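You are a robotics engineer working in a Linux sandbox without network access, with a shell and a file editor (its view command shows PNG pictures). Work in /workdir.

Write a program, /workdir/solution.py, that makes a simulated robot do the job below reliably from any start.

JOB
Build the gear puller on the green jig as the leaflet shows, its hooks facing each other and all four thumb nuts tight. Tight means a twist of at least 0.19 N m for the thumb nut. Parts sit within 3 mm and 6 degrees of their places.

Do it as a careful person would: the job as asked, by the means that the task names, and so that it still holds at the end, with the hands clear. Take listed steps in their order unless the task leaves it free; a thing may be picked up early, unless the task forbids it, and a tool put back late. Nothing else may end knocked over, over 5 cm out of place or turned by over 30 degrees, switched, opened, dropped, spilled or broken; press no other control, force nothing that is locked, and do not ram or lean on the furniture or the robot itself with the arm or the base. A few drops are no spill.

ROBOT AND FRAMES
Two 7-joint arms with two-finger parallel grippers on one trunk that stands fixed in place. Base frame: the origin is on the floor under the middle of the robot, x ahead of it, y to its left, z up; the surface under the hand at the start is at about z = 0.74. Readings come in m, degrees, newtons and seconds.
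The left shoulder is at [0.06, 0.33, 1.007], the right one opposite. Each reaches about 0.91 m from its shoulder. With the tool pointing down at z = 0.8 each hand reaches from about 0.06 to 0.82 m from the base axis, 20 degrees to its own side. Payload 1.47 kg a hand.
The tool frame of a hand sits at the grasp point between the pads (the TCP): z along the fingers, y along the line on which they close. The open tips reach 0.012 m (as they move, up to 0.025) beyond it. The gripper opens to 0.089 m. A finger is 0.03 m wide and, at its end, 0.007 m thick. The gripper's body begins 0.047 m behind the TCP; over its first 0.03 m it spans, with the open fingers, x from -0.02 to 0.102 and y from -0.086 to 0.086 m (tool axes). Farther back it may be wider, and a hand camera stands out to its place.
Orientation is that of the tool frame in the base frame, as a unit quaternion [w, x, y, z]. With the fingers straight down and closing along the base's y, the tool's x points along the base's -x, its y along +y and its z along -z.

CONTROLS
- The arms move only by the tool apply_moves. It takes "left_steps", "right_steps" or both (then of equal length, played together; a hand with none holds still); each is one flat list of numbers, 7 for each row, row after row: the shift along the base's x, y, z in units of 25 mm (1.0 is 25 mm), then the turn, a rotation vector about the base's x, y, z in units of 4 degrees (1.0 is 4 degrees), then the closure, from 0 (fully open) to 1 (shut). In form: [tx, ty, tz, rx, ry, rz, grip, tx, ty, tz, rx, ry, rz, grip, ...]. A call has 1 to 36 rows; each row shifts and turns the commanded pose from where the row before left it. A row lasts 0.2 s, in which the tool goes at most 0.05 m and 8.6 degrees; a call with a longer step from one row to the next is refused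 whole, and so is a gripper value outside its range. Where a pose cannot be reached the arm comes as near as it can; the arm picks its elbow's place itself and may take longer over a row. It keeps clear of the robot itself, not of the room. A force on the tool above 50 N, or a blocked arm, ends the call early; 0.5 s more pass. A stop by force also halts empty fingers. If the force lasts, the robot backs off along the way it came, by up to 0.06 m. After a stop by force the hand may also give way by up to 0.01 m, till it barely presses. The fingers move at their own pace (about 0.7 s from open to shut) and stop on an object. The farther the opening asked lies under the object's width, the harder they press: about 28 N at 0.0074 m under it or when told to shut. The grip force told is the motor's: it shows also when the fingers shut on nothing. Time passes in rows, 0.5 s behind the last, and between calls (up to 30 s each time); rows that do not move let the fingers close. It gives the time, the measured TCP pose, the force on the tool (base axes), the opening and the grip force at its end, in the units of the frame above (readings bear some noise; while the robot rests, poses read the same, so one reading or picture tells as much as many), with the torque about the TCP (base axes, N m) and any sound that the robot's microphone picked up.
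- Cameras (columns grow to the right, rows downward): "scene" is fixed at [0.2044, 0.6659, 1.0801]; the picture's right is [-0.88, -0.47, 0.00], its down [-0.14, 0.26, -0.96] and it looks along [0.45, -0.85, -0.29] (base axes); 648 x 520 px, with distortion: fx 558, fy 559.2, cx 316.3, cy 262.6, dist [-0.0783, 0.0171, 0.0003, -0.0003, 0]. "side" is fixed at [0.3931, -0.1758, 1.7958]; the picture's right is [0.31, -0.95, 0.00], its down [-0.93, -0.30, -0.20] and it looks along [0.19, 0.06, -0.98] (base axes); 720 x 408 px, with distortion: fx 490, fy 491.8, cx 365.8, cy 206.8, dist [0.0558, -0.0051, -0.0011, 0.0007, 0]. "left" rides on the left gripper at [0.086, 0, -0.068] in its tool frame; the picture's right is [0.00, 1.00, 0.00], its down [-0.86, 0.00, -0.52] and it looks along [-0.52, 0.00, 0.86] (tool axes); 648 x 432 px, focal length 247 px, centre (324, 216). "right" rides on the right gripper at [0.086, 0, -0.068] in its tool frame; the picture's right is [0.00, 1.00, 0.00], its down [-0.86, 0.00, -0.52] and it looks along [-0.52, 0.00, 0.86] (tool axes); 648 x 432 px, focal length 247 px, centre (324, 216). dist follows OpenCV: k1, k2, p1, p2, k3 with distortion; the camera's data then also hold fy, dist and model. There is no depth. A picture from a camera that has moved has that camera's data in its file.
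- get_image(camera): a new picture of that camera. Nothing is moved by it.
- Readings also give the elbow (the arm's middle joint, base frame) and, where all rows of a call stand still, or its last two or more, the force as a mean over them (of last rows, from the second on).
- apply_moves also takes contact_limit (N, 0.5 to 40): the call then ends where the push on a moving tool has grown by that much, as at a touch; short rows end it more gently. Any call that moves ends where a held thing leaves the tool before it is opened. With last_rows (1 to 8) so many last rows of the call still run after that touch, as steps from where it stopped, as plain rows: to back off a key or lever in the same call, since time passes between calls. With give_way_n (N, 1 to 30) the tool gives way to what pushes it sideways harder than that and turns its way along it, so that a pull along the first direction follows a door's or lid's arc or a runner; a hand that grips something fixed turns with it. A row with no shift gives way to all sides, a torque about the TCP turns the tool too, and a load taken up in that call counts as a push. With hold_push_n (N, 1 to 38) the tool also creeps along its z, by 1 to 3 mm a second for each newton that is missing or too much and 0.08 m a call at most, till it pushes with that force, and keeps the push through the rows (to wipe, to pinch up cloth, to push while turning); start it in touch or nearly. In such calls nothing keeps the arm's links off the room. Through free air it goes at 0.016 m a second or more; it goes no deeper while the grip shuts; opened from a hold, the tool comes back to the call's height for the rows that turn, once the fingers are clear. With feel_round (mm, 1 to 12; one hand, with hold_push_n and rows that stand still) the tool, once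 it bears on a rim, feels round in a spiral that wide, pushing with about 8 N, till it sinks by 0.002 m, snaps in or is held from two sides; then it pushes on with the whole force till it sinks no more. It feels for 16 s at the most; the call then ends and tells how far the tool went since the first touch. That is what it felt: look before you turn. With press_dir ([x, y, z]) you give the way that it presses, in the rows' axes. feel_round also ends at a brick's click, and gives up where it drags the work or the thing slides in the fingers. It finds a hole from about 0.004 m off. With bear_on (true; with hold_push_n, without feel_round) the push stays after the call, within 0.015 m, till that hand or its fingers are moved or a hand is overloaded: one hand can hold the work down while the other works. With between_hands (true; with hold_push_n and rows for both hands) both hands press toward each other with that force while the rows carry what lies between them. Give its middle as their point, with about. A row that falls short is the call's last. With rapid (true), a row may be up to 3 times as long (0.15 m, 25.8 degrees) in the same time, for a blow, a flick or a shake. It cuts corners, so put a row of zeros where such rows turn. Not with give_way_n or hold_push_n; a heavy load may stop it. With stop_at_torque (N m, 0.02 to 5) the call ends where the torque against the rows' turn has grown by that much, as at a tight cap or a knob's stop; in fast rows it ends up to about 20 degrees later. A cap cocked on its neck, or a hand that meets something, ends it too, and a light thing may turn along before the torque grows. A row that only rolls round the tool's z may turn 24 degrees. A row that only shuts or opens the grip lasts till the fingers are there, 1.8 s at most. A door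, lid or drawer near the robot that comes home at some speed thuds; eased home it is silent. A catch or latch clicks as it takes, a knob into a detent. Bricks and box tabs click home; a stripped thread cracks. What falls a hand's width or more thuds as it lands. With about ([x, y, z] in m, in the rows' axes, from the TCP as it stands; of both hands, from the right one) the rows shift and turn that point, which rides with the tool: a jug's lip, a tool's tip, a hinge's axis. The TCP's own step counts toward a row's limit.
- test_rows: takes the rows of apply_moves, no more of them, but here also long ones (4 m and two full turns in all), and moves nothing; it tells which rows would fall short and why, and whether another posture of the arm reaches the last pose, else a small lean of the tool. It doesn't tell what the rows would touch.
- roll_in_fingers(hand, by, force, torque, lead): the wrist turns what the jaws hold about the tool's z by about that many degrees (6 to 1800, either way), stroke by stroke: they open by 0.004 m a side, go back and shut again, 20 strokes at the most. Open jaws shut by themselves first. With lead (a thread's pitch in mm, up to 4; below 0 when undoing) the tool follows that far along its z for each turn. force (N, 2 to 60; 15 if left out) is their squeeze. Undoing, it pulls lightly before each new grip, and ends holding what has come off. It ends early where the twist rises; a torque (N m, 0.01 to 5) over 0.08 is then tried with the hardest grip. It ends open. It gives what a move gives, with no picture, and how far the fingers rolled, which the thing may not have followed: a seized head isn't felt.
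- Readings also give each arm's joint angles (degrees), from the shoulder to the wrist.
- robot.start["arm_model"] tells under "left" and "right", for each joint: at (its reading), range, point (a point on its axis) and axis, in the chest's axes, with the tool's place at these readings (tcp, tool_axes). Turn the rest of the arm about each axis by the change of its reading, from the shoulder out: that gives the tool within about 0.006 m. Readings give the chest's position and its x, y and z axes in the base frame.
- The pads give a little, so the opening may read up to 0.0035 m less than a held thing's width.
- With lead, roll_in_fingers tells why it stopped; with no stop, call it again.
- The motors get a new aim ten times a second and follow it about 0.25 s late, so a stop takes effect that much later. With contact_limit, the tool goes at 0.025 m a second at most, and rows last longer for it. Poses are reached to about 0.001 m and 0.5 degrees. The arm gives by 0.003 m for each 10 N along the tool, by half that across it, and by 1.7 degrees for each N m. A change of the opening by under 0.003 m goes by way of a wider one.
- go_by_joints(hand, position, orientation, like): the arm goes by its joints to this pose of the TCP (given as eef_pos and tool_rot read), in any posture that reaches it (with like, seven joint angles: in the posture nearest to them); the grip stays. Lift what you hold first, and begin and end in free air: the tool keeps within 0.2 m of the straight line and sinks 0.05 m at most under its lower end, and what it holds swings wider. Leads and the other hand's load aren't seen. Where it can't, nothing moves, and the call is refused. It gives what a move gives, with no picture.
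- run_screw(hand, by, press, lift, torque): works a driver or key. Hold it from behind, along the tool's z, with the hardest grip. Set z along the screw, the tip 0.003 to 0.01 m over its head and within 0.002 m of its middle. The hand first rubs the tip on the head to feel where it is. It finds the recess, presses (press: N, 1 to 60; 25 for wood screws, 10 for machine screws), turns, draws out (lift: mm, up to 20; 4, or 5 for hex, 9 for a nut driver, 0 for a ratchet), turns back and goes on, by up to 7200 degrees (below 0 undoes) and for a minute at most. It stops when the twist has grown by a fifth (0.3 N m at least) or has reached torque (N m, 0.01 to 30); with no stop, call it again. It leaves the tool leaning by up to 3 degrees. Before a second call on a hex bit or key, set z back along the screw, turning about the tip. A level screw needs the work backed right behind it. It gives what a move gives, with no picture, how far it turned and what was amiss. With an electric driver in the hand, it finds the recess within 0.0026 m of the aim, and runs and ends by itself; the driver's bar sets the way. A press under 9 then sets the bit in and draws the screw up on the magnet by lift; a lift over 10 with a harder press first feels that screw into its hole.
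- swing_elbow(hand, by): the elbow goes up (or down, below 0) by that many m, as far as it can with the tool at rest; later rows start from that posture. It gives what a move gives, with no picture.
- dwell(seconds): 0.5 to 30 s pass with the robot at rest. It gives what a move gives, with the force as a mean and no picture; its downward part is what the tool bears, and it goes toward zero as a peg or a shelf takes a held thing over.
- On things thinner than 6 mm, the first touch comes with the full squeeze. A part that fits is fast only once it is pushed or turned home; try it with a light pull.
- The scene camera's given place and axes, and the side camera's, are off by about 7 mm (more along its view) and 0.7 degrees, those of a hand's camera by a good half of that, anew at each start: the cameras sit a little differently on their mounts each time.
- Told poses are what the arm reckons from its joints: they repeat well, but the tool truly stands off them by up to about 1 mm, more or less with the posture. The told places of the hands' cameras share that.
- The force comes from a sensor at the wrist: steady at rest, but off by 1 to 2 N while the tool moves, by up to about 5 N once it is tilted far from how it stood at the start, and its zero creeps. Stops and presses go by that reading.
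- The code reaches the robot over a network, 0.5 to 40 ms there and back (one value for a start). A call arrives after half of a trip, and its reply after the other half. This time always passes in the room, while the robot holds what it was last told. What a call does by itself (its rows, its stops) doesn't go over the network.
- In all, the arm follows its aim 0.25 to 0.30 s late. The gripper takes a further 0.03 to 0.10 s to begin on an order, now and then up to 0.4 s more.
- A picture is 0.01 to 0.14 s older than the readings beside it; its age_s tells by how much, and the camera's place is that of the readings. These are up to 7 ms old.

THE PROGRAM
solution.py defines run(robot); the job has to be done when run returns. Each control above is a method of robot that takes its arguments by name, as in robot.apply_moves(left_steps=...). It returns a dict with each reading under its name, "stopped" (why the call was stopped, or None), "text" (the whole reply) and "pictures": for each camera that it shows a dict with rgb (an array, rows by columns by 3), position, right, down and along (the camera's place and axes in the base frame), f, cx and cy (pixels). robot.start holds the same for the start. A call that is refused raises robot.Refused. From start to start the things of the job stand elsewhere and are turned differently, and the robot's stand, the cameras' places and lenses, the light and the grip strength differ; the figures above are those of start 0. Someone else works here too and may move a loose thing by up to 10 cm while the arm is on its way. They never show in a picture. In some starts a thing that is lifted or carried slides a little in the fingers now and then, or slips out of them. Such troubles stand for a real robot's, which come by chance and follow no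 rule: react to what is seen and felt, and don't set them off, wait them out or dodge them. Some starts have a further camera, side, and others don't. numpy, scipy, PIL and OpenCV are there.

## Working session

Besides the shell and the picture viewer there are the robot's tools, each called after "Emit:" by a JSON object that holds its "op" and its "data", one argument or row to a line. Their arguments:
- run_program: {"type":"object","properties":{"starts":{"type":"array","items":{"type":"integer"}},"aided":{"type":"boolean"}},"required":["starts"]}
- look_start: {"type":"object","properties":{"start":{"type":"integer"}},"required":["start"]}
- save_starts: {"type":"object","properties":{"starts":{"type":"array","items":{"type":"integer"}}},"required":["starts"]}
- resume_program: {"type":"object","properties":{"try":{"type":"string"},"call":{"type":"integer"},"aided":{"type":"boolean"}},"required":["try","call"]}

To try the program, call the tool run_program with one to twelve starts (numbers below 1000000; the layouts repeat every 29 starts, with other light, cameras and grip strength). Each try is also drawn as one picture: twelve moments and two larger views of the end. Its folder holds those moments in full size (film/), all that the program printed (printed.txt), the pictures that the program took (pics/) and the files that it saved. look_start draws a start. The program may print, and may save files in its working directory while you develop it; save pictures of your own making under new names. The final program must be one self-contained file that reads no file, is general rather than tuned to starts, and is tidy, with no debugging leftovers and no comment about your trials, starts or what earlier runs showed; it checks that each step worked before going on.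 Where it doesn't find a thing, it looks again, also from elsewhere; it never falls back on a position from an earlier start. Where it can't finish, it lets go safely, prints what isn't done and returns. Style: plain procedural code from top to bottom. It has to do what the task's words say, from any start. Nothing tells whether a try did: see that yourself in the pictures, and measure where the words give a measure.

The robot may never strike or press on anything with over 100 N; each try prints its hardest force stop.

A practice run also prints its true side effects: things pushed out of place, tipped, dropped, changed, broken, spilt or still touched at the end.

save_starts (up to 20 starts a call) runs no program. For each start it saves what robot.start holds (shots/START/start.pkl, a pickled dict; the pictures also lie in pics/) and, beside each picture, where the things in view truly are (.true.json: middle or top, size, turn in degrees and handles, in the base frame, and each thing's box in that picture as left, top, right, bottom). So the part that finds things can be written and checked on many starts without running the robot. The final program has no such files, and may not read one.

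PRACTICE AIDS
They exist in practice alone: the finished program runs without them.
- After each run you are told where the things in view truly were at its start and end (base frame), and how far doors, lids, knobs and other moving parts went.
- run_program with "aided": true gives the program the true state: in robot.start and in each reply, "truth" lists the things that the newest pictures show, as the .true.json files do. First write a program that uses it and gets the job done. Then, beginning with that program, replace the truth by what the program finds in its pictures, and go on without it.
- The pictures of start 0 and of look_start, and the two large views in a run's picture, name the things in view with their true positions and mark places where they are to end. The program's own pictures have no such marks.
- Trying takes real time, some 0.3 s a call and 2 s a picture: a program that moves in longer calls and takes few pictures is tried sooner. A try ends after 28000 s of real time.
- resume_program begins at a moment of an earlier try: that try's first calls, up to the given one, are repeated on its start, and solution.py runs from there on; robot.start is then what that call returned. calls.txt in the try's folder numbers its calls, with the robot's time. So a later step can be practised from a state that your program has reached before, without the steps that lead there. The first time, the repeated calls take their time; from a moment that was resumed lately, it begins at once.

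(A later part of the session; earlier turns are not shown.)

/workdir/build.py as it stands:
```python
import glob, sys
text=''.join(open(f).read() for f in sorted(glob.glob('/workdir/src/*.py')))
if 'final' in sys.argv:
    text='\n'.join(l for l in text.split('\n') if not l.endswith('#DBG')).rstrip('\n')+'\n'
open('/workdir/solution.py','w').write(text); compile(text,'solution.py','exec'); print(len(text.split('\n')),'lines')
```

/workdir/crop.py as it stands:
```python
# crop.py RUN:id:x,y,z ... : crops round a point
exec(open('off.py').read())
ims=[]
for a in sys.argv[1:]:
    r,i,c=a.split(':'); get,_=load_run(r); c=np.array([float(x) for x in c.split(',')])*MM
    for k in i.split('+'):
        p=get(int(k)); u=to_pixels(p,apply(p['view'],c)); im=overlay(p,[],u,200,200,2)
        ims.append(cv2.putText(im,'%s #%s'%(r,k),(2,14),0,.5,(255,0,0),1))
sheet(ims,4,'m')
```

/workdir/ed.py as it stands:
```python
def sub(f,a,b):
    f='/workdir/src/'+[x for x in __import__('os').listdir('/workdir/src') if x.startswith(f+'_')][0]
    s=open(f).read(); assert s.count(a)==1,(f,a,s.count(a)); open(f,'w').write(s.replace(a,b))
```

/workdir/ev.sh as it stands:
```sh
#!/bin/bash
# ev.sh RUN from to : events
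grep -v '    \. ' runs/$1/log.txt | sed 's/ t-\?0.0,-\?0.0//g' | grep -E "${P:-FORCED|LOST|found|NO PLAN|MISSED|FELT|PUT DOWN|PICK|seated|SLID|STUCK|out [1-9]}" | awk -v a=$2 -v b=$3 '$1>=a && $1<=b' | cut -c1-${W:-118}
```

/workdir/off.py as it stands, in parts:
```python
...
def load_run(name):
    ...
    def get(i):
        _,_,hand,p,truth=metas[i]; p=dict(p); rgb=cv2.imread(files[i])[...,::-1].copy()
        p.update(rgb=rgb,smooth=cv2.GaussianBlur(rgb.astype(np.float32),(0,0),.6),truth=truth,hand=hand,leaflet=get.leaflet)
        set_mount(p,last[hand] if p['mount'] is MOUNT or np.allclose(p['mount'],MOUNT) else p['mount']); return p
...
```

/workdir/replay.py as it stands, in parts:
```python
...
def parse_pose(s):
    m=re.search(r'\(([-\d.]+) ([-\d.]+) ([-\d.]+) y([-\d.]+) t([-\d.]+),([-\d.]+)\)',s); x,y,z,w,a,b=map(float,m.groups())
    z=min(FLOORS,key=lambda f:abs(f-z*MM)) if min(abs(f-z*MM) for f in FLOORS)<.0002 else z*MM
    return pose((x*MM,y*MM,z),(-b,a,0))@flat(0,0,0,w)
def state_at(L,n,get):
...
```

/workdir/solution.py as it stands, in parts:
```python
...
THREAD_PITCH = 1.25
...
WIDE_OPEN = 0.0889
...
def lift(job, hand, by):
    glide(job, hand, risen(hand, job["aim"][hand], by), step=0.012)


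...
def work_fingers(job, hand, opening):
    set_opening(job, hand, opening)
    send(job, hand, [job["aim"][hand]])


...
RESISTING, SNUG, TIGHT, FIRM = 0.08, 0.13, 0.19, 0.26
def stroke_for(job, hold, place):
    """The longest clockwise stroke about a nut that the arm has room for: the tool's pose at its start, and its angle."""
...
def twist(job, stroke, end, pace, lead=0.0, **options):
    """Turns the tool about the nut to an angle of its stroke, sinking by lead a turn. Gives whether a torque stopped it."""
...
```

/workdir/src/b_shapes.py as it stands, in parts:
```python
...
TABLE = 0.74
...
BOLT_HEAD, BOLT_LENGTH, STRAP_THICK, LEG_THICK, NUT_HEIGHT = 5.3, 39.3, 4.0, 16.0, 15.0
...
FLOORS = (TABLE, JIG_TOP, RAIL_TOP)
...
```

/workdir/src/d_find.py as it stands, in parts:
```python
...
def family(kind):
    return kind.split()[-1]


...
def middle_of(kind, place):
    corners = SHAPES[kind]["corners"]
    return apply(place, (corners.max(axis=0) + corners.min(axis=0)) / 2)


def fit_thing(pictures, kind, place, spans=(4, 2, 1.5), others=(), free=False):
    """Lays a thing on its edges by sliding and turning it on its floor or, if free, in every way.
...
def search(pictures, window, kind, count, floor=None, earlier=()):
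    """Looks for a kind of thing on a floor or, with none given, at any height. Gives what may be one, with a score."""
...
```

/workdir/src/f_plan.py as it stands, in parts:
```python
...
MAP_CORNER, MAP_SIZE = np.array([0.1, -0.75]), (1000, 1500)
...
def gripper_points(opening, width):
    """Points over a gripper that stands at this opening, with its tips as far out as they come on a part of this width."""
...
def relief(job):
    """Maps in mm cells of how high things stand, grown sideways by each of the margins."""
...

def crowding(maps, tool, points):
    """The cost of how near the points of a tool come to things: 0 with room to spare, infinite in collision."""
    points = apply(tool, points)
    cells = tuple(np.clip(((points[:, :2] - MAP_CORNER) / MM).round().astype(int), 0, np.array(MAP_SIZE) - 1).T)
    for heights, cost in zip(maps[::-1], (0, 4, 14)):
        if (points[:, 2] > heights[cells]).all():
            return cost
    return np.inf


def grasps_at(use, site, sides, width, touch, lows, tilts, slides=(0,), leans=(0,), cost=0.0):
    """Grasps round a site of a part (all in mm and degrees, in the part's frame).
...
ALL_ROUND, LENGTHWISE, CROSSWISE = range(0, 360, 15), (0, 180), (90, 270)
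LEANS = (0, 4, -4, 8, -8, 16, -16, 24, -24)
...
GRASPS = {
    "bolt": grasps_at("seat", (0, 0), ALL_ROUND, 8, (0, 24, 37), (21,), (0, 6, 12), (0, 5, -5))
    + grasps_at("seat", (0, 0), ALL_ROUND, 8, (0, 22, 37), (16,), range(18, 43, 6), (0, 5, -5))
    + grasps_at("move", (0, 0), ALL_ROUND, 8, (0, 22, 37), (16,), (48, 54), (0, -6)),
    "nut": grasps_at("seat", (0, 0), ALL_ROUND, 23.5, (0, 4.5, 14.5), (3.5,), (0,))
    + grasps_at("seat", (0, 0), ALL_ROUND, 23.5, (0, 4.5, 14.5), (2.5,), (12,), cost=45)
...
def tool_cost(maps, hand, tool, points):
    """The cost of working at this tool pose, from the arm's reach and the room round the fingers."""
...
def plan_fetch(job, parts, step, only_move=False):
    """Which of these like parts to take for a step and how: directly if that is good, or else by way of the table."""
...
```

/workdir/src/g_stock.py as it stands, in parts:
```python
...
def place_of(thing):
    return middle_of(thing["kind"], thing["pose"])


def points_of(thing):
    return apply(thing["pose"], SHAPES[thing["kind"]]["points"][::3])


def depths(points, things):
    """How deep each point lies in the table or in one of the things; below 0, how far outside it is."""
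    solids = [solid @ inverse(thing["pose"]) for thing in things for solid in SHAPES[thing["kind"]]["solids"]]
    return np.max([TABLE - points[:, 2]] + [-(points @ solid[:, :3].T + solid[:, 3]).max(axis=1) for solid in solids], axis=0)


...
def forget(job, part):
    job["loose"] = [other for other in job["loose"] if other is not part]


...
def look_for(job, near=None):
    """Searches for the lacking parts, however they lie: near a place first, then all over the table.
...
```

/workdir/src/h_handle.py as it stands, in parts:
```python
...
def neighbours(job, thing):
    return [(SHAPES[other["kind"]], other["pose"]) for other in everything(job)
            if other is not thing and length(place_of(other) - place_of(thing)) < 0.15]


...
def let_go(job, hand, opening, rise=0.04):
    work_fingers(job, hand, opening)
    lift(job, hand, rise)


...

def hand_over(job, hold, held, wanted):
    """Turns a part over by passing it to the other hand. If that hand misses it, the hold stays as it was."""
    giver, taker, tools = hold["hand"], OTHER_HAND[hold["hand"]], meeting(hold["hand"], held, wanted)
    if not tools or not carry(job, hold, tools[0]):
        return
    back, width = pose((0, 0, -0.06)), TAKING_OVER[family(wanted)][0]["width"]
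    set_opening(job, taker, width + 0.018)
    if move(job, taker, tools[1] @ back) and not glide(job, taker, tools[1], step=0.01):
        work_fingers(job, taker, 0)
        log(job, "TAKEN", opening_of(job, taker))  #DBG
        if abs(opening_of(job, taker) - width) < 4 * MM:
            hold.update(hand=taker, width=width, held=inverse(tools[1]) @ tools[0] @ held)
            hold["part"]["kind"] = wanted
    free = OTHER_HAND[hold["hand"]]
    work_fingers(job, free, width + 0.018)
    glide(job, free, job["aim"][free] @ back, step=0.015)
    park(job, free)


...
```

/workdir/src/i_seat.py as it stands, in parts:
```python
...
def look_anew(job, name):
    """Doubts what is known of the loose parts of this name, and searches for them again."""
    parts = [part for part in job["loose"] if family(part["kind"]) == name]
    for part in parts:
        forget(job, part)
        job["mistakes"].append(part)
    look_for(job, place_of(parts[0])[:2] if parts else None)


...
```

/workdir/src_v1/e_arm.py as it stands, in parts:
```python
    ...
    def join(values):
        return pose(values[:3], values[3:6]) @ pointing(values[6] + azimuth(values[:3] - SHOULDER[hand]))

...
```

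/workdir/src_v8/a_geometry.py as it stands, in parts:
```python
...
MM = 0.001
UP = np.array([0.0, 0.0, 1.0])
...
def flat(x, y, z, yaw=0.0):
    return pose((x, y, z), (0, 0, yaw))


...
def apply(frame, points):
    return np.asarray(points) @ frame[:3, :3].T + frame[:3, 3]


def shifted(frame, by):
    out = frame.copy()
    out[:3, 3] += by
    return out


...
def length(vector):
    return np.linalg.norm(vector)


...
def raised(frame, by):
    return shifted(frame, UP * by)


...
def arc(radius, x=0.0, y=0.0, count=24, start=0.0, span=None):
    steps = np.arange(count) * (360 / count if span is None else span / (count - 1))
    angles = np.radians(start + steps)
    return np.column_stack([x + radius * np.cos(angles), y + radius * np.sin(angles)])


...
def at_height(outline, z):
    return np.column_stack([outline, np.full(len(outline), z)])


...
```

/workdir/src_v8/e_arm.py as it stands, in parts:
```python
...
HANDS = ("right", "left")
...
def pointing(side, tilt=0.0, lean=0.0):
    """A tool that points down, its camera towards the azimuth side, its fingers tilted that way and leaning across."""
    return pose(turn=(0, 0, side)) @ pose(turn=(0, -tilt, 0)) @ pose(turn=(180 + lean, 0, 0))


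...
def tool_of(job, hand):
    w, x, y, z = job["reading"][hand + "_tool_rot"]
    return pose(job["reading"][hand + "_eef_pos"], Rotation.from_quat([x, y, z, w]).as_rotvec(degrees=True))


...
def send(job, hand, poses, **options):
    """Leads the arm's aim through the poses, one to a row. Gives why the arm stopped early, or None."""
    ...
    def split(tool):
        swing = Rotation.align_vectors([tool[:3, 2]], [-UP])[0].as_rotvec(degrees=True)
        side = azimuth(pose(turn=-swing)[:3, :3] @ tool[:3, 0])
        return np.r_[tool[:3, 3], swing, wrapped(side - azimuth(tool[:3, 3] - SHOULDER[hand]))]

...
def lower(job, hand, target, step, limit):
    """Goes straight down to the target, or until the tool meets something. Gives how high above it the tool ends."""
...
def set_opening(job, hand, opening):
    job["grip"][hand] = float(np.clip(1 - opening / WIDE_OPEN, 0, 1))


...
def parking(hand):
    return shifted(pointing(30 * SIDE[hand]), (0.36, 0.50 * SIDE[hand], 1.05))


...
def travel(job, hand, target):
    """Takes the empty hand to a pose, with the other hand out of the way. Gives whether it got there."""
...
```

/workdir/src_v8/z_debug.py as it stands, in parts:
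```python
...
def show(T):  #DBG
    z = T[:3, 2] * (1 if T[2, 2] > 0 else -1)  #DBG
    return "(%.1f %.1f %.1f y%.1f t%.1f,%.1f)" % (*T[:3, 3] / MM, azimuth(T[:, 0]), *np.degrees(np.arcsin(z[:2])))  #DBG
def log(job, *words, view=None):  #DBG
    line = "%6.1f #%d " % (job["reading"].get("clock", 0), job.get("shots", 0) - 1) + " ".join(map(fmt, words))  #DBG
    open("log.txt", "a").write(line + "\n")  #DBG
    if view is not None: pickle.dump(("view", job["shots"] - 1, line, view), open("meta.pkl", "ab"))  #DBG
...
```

```bash
cd /workdir && P="FORCED|LOST|found|NO PLAN|MISSED|PUT DOWN|PICK|SLID|STUCK|check" W=130 ./ev.sh 025_start68 790 1100 | head -30; python3 crop.py 025_start68:83+84+85+95:610,-46,760 025_start69:130+131+132+133:612,-35,760; cat exp_drag.py | head -50
```

```text
 790.2 #81 PICK nut right True 0.0901 (435.2 -64.9 768.4 y30.0) 0.0355 0.0035
 794.3 #82 check nut 0.774 [0.77, 0.3, 0.39] (435.1 -64.4 740.0 y-0.0) was nut (435.2 -64.9 740.0 y0.0)
 804.5 #82 FORCED DROP nut 10 12 (639.7 -33.4 822.3 y30.0 t-0.1,-0.0)
 805.7 #82 LOST nut
 820.7 #85 found nut 0.823 (639.6 -33.4 783.0 y-0.2 t-0.4,0.1)
 820.7 #85 PICK nut right False 25.1 (639.4 -33.4 811.4 y29.8 t-0.4,0.1) 0.0355 0.0035
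 830.8 #86 check nut 0.866 [0.87, 0.31, 0.4] (639.7 -33.5 783.0 y-0.4 t-0.4,0.1) was nut (639.6 -33.4 783.0 y-0.2 t-0.4,0.1)
 837.4 #86 PUT DOWN nut (435.2 -64.9 740.0 y0.0) (435.6 -64.7 768.8 y30.0)
 840.4 #86 FORCED DROP nut 5 13 (522.4 -51.3 838.2 y29.0 t-0.4,0.0)
 841.6 #86 LOST nut
 861.8 #89 found upturned nut 0.708 (609.5 -46.7 752.0 y-0.0)
 861.8 #89 PICK nut right True 0.0938 (427.6 -191.2 768.4 y15.1) 0.0355 0.0035
 875.6 #90 check nut 0.751 [0.75, 0.29, 0.39] (427.3 -190.6 740.0 y-0.0) was nut (427.6 -191.2 740.0 y0.1)
 893.2 #92 PICK nut right True 0.151 (575.2 75.1 768.4 y45.0) 0.0355 0.0035
 902.2 #93 check nut 0.753 [0.75, 0.29, 0.37] (575.4 74.2 740.0 y-150.4) was nut (575.2 75.1 740.0 y-150.0)
 919.9 #95 PICK nut right True 0.0898 (578.4 -262.8 768.4 y0.5) 0.0355 0.0035
 927.9 #96 check nut 0.715 [0.71, 0.32, 0.43] (578.8 -262.8 740.0 y0.8) was nut (578.4 -262.8 740.0 y0.5)
 945.8 #98 NO PLAN
 960.5 #101 found nut 0.729 (609.7 -46.8 752.0 y0.3)
 960.5 #101 NO PLAN
 976.9 #104 found nut 0.725 (609.5 -46.7 752.0 y0.1)
 976.9 #104 NO PLAN
 993.5 #107 found upturned nut 0.711 (609.7 -47.1 752.0 y-0.0)
 993.5 #107 NO PLAN
1031.8 #114 found nut 0.72 (609.4 -46.7 752.0 y0.2)


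def true_at(job, hand, name, near):
    take_picture(job, hand)
    T = [t for t in job["truth"] if t["name"].endswith(name)]
    t = min(T, key=lambda t: length(np.array(t["centre"]) - near))
    return np.array(t["centre"]), t["yaw"], t["tilt"]
def try_drag(job, hand, name, at, top, shift, force, tilt=0):
    tool = pointing(0, tilt); tool[:3, 3] = (at[0], at[1], top); tool = shifted(tool, -tool[:3, 2] * tip_reach(0) + (tool[:3, 0] * .015 if tilt else 0))
    set_opening(job, hand, 0)
    travel(job, hand, raised(tool, .04))
    a = true_at(job, hand, name, at)
    high = lower(job, hand, raised(tool, -.006), .002, 2) - .006
    start = job["aim"][hand]
    send(job, hand, [start] * 2 + [shifted(start, np.array(shift) * k / 10) for k in range(1, 11)], hold_push_n=force)
    F = job["reading"][hand + "_force"]
    job["aim"][hand] = tool_of(job, hand)
    lift(job, hand, .04)
    b = true_at(job, hand, name, at)
    log(job, "DRAG", name, "force", force, "tilt", tilt, "high", high / MM, "asked", np.array(shift) / MM, "got", (b[0] - a[0]) / MM, a[1:], b[1:], F)
    return b[0]
def onto_jig(job, kind, place, lie=None):
    steps = leaflet_steps(); step = next(s for s in steps if s["kind"] == kind)
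    for _ in range(4):
        plan = plan_fetch(job, [p for p in job["loose"] if p["kind"] == kind], step)
        if lie:
            g = next(g for g in GRASPS["nut"] if g["side"] == 0 and g["use"] == "move" and abs(np.degrees(np.arccos(-g["tool"][2, 2])) - 48) < 1)
            plan = {**plan, "grasp": g}
        hold = pick(job, plan)
        if not hold: continue
        held = hold["held"]
        if lie:
            tool = min((place @ flat(0, 0, 0, y) @ LIES["lying nut"] @ flat(0, 0, 0, r) @ inverse(held) for y in (0, 180) for r in (0, 180)), key=lambda t: t[2, 2] - t[0, 0])
        else:
            tool = max((place @ flat(0, 0, 0, y) @ inverse(held) for y in range(0, 360, 180 if kind == "strap" else 15)), key=lambda t: t[0, 0])
        if not carry(job, hold, raised(tool, .03)): release(job, hold["hand"]); continue
        lower(job, hold["hand"], raised(tool, -.003), .002, 3)
        let_go(job, hold["hand"], hold["width"] + .01)
        return hold["hand"]
def run(robot):
    job = {"robot": robot, "reading": robot.start, "grip": dict.fromkeys(HANDS, 0.0), "mount": dict.fromkeys(HANDS, MOUNT),
           "leaflet": flat(2, 0, TABLE), "fixtures": [], "seated": [], "loose": [], "mistakes": []}
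    job["aim"] = {hand: tool_of(job, hand) for hand in HANDS}
    take_stock(job); J = job["jig"]["pose"]
    place = J @ flat(.03, 0, 0); hand = onto_jig(job, "strap", place); at = place[:3, 3]
    at = try_drag(job, hand, "strap", at, JIG_TOP + .0035, (-.04, 0, 0), 4)
    at = try_drag(job, hand, "strap", at, JIG_TOP + .0035, (0, .02, 0), 8)
    at = try_drag(job, hand, "strap", at, JIG_TOP + .0035, (-.03, -.02, 0), 4, 20)
    place = J @ flat(.06, 0, 0); hand = onto_jig(job, "nut", place); at = place[:3, 3]
    at = try_drag(job, hand, "nut", at, JIG_TOP + .015, (-.02, -.02, 0), 4)
```

View /workdir/pics/m.png

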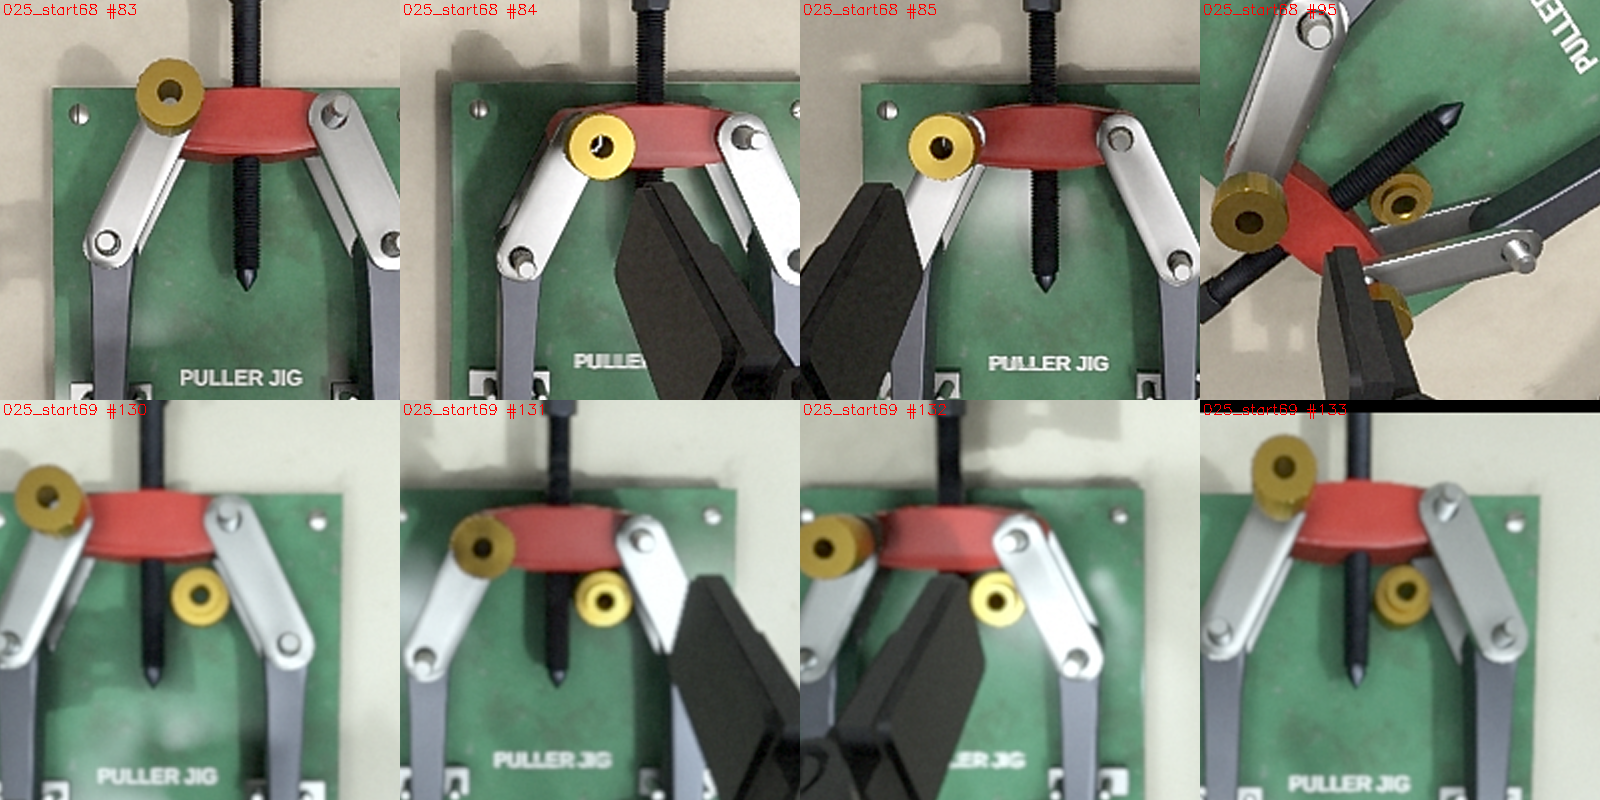

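```bash
cd /workdir && cat > /tmp/t3.py <<'E'
exec(open('replay.py').read())
r='025_start59'; L=open('runs/%s/log.txt'%r).read().split('\n'); get,_=load_run(r)
i=next(i for i,l in enumerate(L) if '#73 check' in l); job=state_at(L,i,get); part=job['loose'][-1]; print(part['kind'],show(part['pose']))
for n in (73,84,129):
    p=get(n); print([ (t['centre'],t['tilt'],t['yaw']) for t in p['truth'] if 'yoke' in t['name']])
    for free in (False,True):
        q,f=fit_thing([p],'yoke',part['pose'],(7,4,2,1.5),neighbours(job,part),free); print(free,'%.2f'%f,show(q))
P=[get(k) for k in (67,68,69)]
q,f=fit_thing(P,'yoke',part['pose'],(7,4,2,1.5),free=True); print('3 views','%.2f'%f,show(q), fit_thing(P,'yoke',part['pose'])[1]); print(fit_thing([get(73)],'yoke',q,(7,4,2,1.5),neighbours(job,part))[1])
# all rejected checks in recent runs: what would a free fit give?
for r in sorted(glob.glob('runs/02[1-5]_*/log.txt')):
    r=r.split('/')[1]; L=open('runs/%s/log.txt'%r).read().split('\n'); get=None
    for i,l in enumerate(L):
        m=re.search(r'#(\d+) check ([a-z -]+) ([\d.e-]+) \[',l)
        if m and float(m.group(3))<(.27 if 'bolt' in m.group(2) else .34):
            if not get: get,_=load_run(r)
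            was=l.split(' was ')[1]; kind=was.split(' (')[0]; T=parse_pose(was); p=get(int(m.group(1)))
            q,f=fit_thing([p],kind,T,(7,4,2,1.5),(),True)
            d=min([length(np.array(t['centre'])-middle_of(kind,q)) for t in p['truth'] or [] if t['name'].endswith(family(kind))],default=.999)
            if f>.36: print(r[2:],m.group(1),kind,m.group(3),'free %.2f'%f,'d %.0f'%(d/MM),show(q),'moved %.0f'%(length(middle_of(kind,q)-middle_of(kind,T))/MM))
E
python3 /tmp/t3.py
```

```text
yoke (590.5 5.5 755.0 y31.4 t0.0,0.0)
[([0.59, 0.005, 0.762], 5, -58.0)]
False 0.33 (590.9 5.6 755.0 y31.7 t0.0,0.0)
True 0.57 (591.5 6.3 754.8 y31.7 t-2.9,-4.1)
[([0.59, 0.005, 0.762], 5, -58.0)]
False 0.32 (590.9 5.8 755.0 y32.0 t0.0,0.0)
True 0.55 (591.4 6.4 754.4 y31.9 t-2.8,-4.1)
[([0.59, 0.005, 0.762], 5, -58.0)]
False 0.32 (591.0 5.7 755.0 y31.9 t0.0,0.0)
True 0.56 (591.5 6.2 754.5 y31.9 t-2.9,-4.2)
3 views 0.59 (591.3 6.0 754.7 y31.5 t-2.5,-4.0) 0.4537915987831978
0.5645666163497897
1_start49 157 left leg 0.337 free 0.42 d 2 (433.9 15.5 738.5 y-29.3 t-0.2,-0.6) moved 3
5_start59 73 yoke 0.329 free 0.55 d 1 (591.5 6.2 754.8 y31.7 t-2.9,-4.1) moved 1
5_start59 84 yoke 0.318 free 0.53 d 0 (591.4 6.4 754.4 y32.0 t-2.8,-4.1) moved 1
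5_start59 129 yoke 0.314 free 0.55 d 0 (591.5 6.2 754.4 y32.0 t-2.9,-4.1) moved 1
```

```bash
cd /workdir && python3 - <<'E'
from ed import sub
sub('h','''    if found < (0.27 if family(kind) == "bolt" else 0.34):
        forget(job, part)
        job["mistakes"].append(part)
        look_for(job, place_of(part)[:2])
        return False
''','''    if found < (0.27 if family(kind) == "bolt" else 0.34):
        place, found = fit_thing([picture], kind, place, (7, 4, 2, 1.5), others, free=True)
        log(job, "   free", found, show(place))  #DBG
        if found < 0.45:
            forget(job, part)
            job["mistakes"].append(part)
            look_for(job, place_of(part)[:2])
            return False
''')
sub('f','''    + grasps_at("move", (4, 0), LENGTHWISE, 8, (12, 4.5, 5.5), (1,), range(0, 43, 6), (0,), LEANS[:7])
    + grasps_at("move", (0, 0), CROSSWISE, 39.3, (3, 3, 7), (1,), range(0, 31, 6), (0, 6, 11, -6, -11), cost=15),''',
'''    + grasps_at("move", (4, 0), LENGTHWISE, 8, (12, 4.5, 5.5), (1,), range(0, 61, 6), (0, 9), LEANS[:7])
    + grasps_at("move", (0, 0), CROSSWISE, 39.3, (3, 3, 7), (1,), range(0, 55, 6), (0, 6, 11, 17, -6, -11), cost=15),''')
E
cat > /tmp/t4.py <<'E'
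exec(open('replay.py').read())
r='025_start61'; L=open('runs/%s/log.txt'%r).read().split('\n'); get,_=load_run(r)
i=next(i for i,l in enumerate(L) if 'NO PLAN' in l); job=state_at(L,i,get); job['aim']={h:parking(h) for h in HANDS}
job['loose']=[p for p in job['loose'] if family(p['kind'])!='bolt']; print(show(job['leaflet']),len(GRASPS['lying bolt']))
for x in (.86,.88,.90,.918,.935):
    out=[]
    for yaw in range(-180,180,20):
        part={'kind':'lying bolt','pose':flat(x,.234,TABLE,yaw+9.6)}; job['loose'].append(part)
        pl=plan_fetch(job,[part],job['steps'][3]); forget(job,part); out.append('%3.0f'%pl['cost'])
    print(x,' '.join(out))
E
python3 /tmp/t4.py; grep -E "NO PLAN|found" runs/025_start61/log.txt | tail -8 | cut -c1-100
```

```text
(865.6 -91.1 740.0 y6.0 t0.0,0.0) 241
0.86  27  26  83  82  81  85  77  74  74  74  75  85  82  81  85  27  27  70
0.88  27  75  89  85  84  88  84  77  74  76  79  91  85  84  88  78  27  72
0.9  30  80  96  88  88  90 inf  84  77  79  95  92  88  88  90  85  75  74
0.918  78  85 inf  91  91  94 inf  87  85  86 inf inf  91  91  94 104  80  76
0.935  81 104 inf 101 100 inf inf  90  96  98 inf inf 101 100 inf inf  84  80
 295.2 #42 found lying bolt 0.477 (918.0 234.1 740.0 y9.6 t0.0,0.0)
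 384.2 #51 found lying bolt 0.61 (734.3 -141.8 740.0 y-68.0 t0.0,0.0)
 470.8 #59 NO PLAN
 704.8 #100 found lying bolt 0.467 (918.2 234.2 740.0 y9.7 t0.0,0.0)
 704.8 #100 NO PLAN
 959.3 #141 found lying bolt 0.536 (918.0 234.1 740.0 y9.5 t0.0,0.0)
 959.3 #141 NO PLAN
1218.3 #182 NO PLAN
```

```bash
cd /workdir && python3 - <<'E'
from ed import sub
sub('f','''def crowding(maps, tool, points):
    """The cost of how near the points of a tool come to things: 0 with room to spare, infinite in collision."""
    points = apply(tool, points)
    cells = tuple(np.clip(((points[:, :2] - MAP_CORNER) / MM).round().astype(int), 0, np.array(MAP_SIZE) - 1).T)
''','''def cells_of(points):
    return tuple(np.clip(((points[:, :2] - MAP_CORNER) / MM).round().astype(int), 0, np.array(MAP_SIZE) - 1).T)


def crowding(maps, tool, points):
    """The cost of how near the points of a tool come to things: 0 with room to spare, infinite in collision."""
    points = apply(tool, points)
    cells = cells_of(points)
''')
s=open('src/f_plan.py').read()
s+='''

def plan_drag(job, nut):
    """How to drag a nut into the open with a corner of the shut fingers in its hole: cost, hand, the tool's pose, the way."""
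    maps, fingers, shares = relief(job), gripper_points(0.0, 0.0), np.linspace(0, 1, 7)

    def overlap(way):
        points = np.vstack([points_of(nut) + way * share + UP * 3 * MM for share in shares])
        return sum((points[:, 2] < heights[cells_of(points)]).sum() for heights in maps)

    way, hole = min(at_height(arc(0.045), 0), key=overlap), apply(nut["pose"], (0, 0, (NUT_HEIGHT - 1.5) * MM))
    plans = []
    for hand, side, tilt, lean in product(HANDS, ALL_ROUND, (20, -20, 35), (16, -16, 28, -28)):
        tool = pointing(side, tilt, lean)
        tool = shifted(tool, hole - min(apply(tool, fingers), key=lambda point: point[2]))
        cost = max(tool_cost(maps, hand, shifted(tool, way * share), fingers) for share in shares)
        plans.append((cost + (abs(tilt) + abs(lean)) / 10, hand, tool, way))
    return min(plans, key=lambda plan: plan[0])
'''
open('src/f_plan.py','w').write(s)
sub('h','''def hand_over(job''','''def drag_out(job, nut):
    """Drags a nut that the fingers can't get round into the open. Gives whether the hand got to it."""
    cost, hand, tool, way = plan_drag(job, nut)
    log(job, "DRAG", nut["kind"], show(nut["pose"]), cost, hand, show(tool), way / MM)  #DBG
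    set_opening(job, hand, 0)
    if cost == np.inf or not travel(job, hand, raised(tool, 0.04)):
        return False
    if lower(job, hand, raised(tool, 0.005), 0.004, 5) < 2 * MM:
        lower(job, hand, raised(tool, -0.002), 0.0007, 2)
        log(job, "touch", (tool_of(job, hand) - tool)[:3, 3] / MM)  #DBG
        send(job, hand, [shifted(job["aim"][hand], way * share) for share in np.linspace(0, 1, 16)[1:]], contact_limit=8)
    let_go(job, hand, 0.004)
    return True


def hand_over(job''')
sub('i','''    """Doubts what is known of the loose parts of this name, and searches for them again."""
    parts = [part for part in job["loose"] if family(part["kind"]) == name]
    for part in parts:
        forget(job, part)
        job["mistakes"].append(part)
''','''    """Searches again for the loose parts of this name, none of which could be taken. Nuts are dragged free first."""
    parts = [part for part in job["loose"] if family(part["kind"]) == name]
    for part in parts:
        forget(job, part)
        if not (part["kind"] in ("nut", "upturned nut") and part["pose"][2, 3] in FLOORS and drag_out(job, part)):
            job["mistakes"].append(part)
''')
E
sed -i 's/    set_opening(job, hand, 0)\n    if cost == np.inf/X/' src/h_handle.py
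cat > /tmp/t5.py <<'E'
exec(open('replay.py').read())
get,_=load_run('025_start68'); L=open('runs/025_start68/log.txt').read().split('\n'); job=state_at(L,30,get); job['aim']={h:parking(h) for h in HANDS}
job['loose']=[]; J=get.jig; S=job['steps']
job['seated']=[{'kind':s['kind'],'pose':J@s['seat'],'step':s} for s in S[:14]]
for kind in ('nut','upturned nut'):
  for x,y in ((35,19),(37,-20),(41,17),(30,-17.5),(28,24),(22,28),(20,18),(38,24),(10,18),(75,-56),(-5,33),(78,18)):
    nut={'kind':kind,'pose':J@flat(x*MM,y*MM,0)}
    job['loose']=[nut]; c0=plan_fetch(job,[nut],S[14])['cost']; job['loose']=[]
    t0=time.time(); cost,hand,tool,way=plan_drag(job,nut); dt=time.time()-t0
    moved={'kind':kind,'pose':shifted(nut['pose'],way)}; job['loose']=[moved]; c1=plan_fetch(job,[moved],S[14])['cost']; job['loose']=[]
    print(kind,x,y,'depth %.1f'%(depths(points_of(nut)+UP*MM,job['seated']).max()/MM),'grasp %.0f'%c0,'drag %.1f'%cost,hand,show(tool),way[:2]/MM,'then %.0f'%c1,'%.1fs'%dt)
E
python3 /tmp/t5.py
```

```text
nut 35 19 depth -2.5 grasp inf drag 3.6 right (604.9 -49.5 794.5 y30.0 t25.0,-4.3) [-43.47  11.65] then 41 0.4s
nut 37 -20 depth -1.3 grasp inf drag 4.1 right (615.1 -80.4 794.5 y60.0 t4.3,-25.0) [-43.47 -11.65] then 49 0.4s
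nut 41 17 depth 0.0 grasp inf drag 4.2 left (617.6 -54.3 794.5 y-75.0 t10.4,22.9) [-43.47  11.65] then 41 0.4s
nut 30 -17.5 depth -0.8 grasp inf drag 3.7 right (609.4 -78.9 794.5 y45.0 t-25.3,-2.2) [-43.47 -11.65] then 11 0.4s
nut 28 24 depth -1.7 grasp 142 drag 3.6 right (597.9 -44.6 794.5 y30.0 t8.4,23.8) [-45.   0.] then 10 0.3s
nut 22 28 depth -1.3 grasp 149 drag 3.6 right (591.9 -40.6 794.5 y30.0 t8.4,23.8) [-43.47 -11.65] then 3 0.4s
nut 20 18 depth -1.5 grasp 144 drag 3.6 right (589.9 -50.5 794.5 y30.0 t25.0,-4.3) [-43.47  11.65] then 35 0.4s
nut 38 24 depth -0.8 grasp inf drag 3.6 right (607.9 -44.5 794.5 y30.0 t8.4,23.8) [-45.   0.] then 8 0.4s
nut 10 18 depth -1.5 grasp 127 drag 3.6 right (579.9 -50.5 794.5 y30.0 t25.0,-4.3) [-43.47  11.65] then 35 0.3s
nut 75 -56 depth -4.7 grasp 18 drag 3.7 left (655.3 -124.5 794.5 y-30.0 t-8.4,23.8) [45.  0.] then 3 0.4s
nut -5 33 depth -3.8 grasp 39 drag 3.6 right (564.9 -35.6 794.5 y30.0 t8.4,23.8) [-43.47 -11.65] then 3 0.4s
nut 78 18 depth 7.5 grasp inf drag inf right (659.0 -47.4 794.5 y0.0 t-19.2,-16.0) [43.47 11.65] then 4 0.3s
upturned nut 35 19 depth -2.4 grasp inf drag 3.6 right (604.9 -49.5 794.5 y30.0 t25.0,-4.3) [-43.47  11.65] then 45 0.3s
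upturned nut 37 -20 depth -1.4 grasp inf drag 4.1 right (615.1 -80.4 794.5 y60.0 t4.3,-25.0) [-43.47 -11.65] then 54 0.3s
upturned nut 41 17 depth 0.0 grasp inf drag 4.2 left (617.6 -54.3 794.5 y-75.0 t10.4,22.9) [-43.47  11.65] then 45 0.4s
upturned nut 30 -17.5 depth -0.9 grasp inf drag 3.7 right (609.4 -78.9 794.5 y45.0 t-25.3,-2.2) [-43.47 -11.65] then 10 0.4s
upturned nut 28 24 depth -1.6 grasp 139 drag 3.6 right (597.9 -44.6 794.5 y30.0 t8.4,23.8) [-45.   0.] then 10 0.5s
upturned nut 22 28 depth -0.7 grasp 124 drag 3.6 right (591.9 -40.6 794.5 y30.0 t8.4,23.8) [-43.47 -11.65] then 5 0.4s
upturned nut 20 18 depth -1.4 grasp 127 drag 3.6 right (589.9 -50.5 794.5 y30.0 t25.0,-4.3) [-43.47  11.65] then 13 0.4s
upturned nut 38 24 depth 1.3 grasp inf drag 3.6 right (607.9 -44.5 794.5 y30.0 t8.4,23.8) [-45.   0.] then 10 0.4s
upturned nut 10 18 depth -1.4 grasp 125 drag 3.6 right (579.9 -50.5 794.5 y30.0 t25.0,-4.3) [-43.47  11.65] then 45 0.4s
upturned nut 75 -56 depth -4.7 grasp 38 drag 3.7 left (655.3 -124.5 794.5 y-30.0 t-8.4,23.8) [45.  0.] then 5 0.3s
upturned nut -5 33 depth -3.8 grasp 68 drag 3.6 right (564.9 -35.6 794.5 y30.0 t8.4,23.8) [-43.47 -11.65] then 6 0.3s
upturned nut 78 18 depth 7.3 grasp inf drag inf right (659.0 -47.4 794.5 y0.0 t-19.2,-16.0) [43.47 11.65] then 6 0.3s
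```

```bash
cd /workdir && python3 - <<'E'
from ed import sub
sub('f','at_height(arc(0.045), 0)','at_height(arc(0.055), 0)')
sub('h','''    set_opening(job, hand, 0)
    if cost == np.inf or not travel(job, hand, raised(tool, 0.04)):
        return False
    if lower(job, hand, raised(tool, 0.005), 0.004, 5) < 2 * MM:
''','''    if cost == np.inf:
        return False
    set_opening(job, hand, 0)
    if travel(job, hand, raised(tool, 0.04)) and lower(job, hand, raised(tool, 0.005), 0.004, 5) < 2 * MM:
''')
sub('h','Gives whether the hand got to it."""','Gives whether there was room to try."""')
E
cat > exp_drop3.py <<'E'


import zlib
real_carry = carry
def carry(job, hold, target):
    "practice only: lets go of nuts over the bays, of the yoke over the jig and of far bolts where they stood"
    if "rng" not in job: job["rng"] = np.random.default_rng(zlib.crc32(job["robot"].start["pictures"]["left"]["rgb"].tobytes())); job["forced"] = {}
    rng, hand, kind, J = job["rng"], hold["hand"], hold["part"]["kind"], job["jig"]["pose"]
    n = job["forced"].get(kind, 0); to_jig = np.abs((target - J)[:2, 3]).max() < .09
    if kind == "nut" and to_jig and n < 4 and n <= sum(p["kind"] == "nut" for p in job["seated"]):
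        at = apply(J, (rng.uniform(.026, .038), rng.choice([-1, 1]) * rng.uniform(.017, .023), rng.uniform(.04, .055)))
        tool = shifted(target, at - (target @ hold["held"])[:3, 3])
    elif kind == "yoke" and to_jig and n < 1 and rng.random() < .6:
        tool = shifted(target, (rng.uniform(-.07, 0), rng.uniform(-.05, .05), .012))
    elif kind == "bolt" and place_of(hold["part"])[0] > .8 and n < 1:
        tool = shifted(job["aim"][hand], (rng.uniform(-.008, 0), rng.uniform(-.004, .004), 0))
    else:
        return real_carry(job, hold, target)
    job["forced"][kind] = n + 1
    if not real_carry(job, hold, tool): return False
    work_fingers(job, hand, min(hold["width"] + 0.008, WIDE_OPEN))
    log(job, "FORCED DROP", kind, show(tool_of(job, hand)))
    lift(job, hand, .02)
    work_fingers(job, hand, 0)
    return False
def screw_down(job, hold, place, high):
    "practice only: two turns instead of the whole thread"
    stroke = {**stroke_for(job, hold, place), "high": high}
    twist(job, stroke, stroke["angle"], stroke["pace"], THREAD_PITCH * MM, stop_at_torque=RESISTING)
    place[2, 3] += stroke["high"]
    return True
E
python3 build.py && cat exp_drop3.py >> solution.py
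```

```text
1846 lines
```

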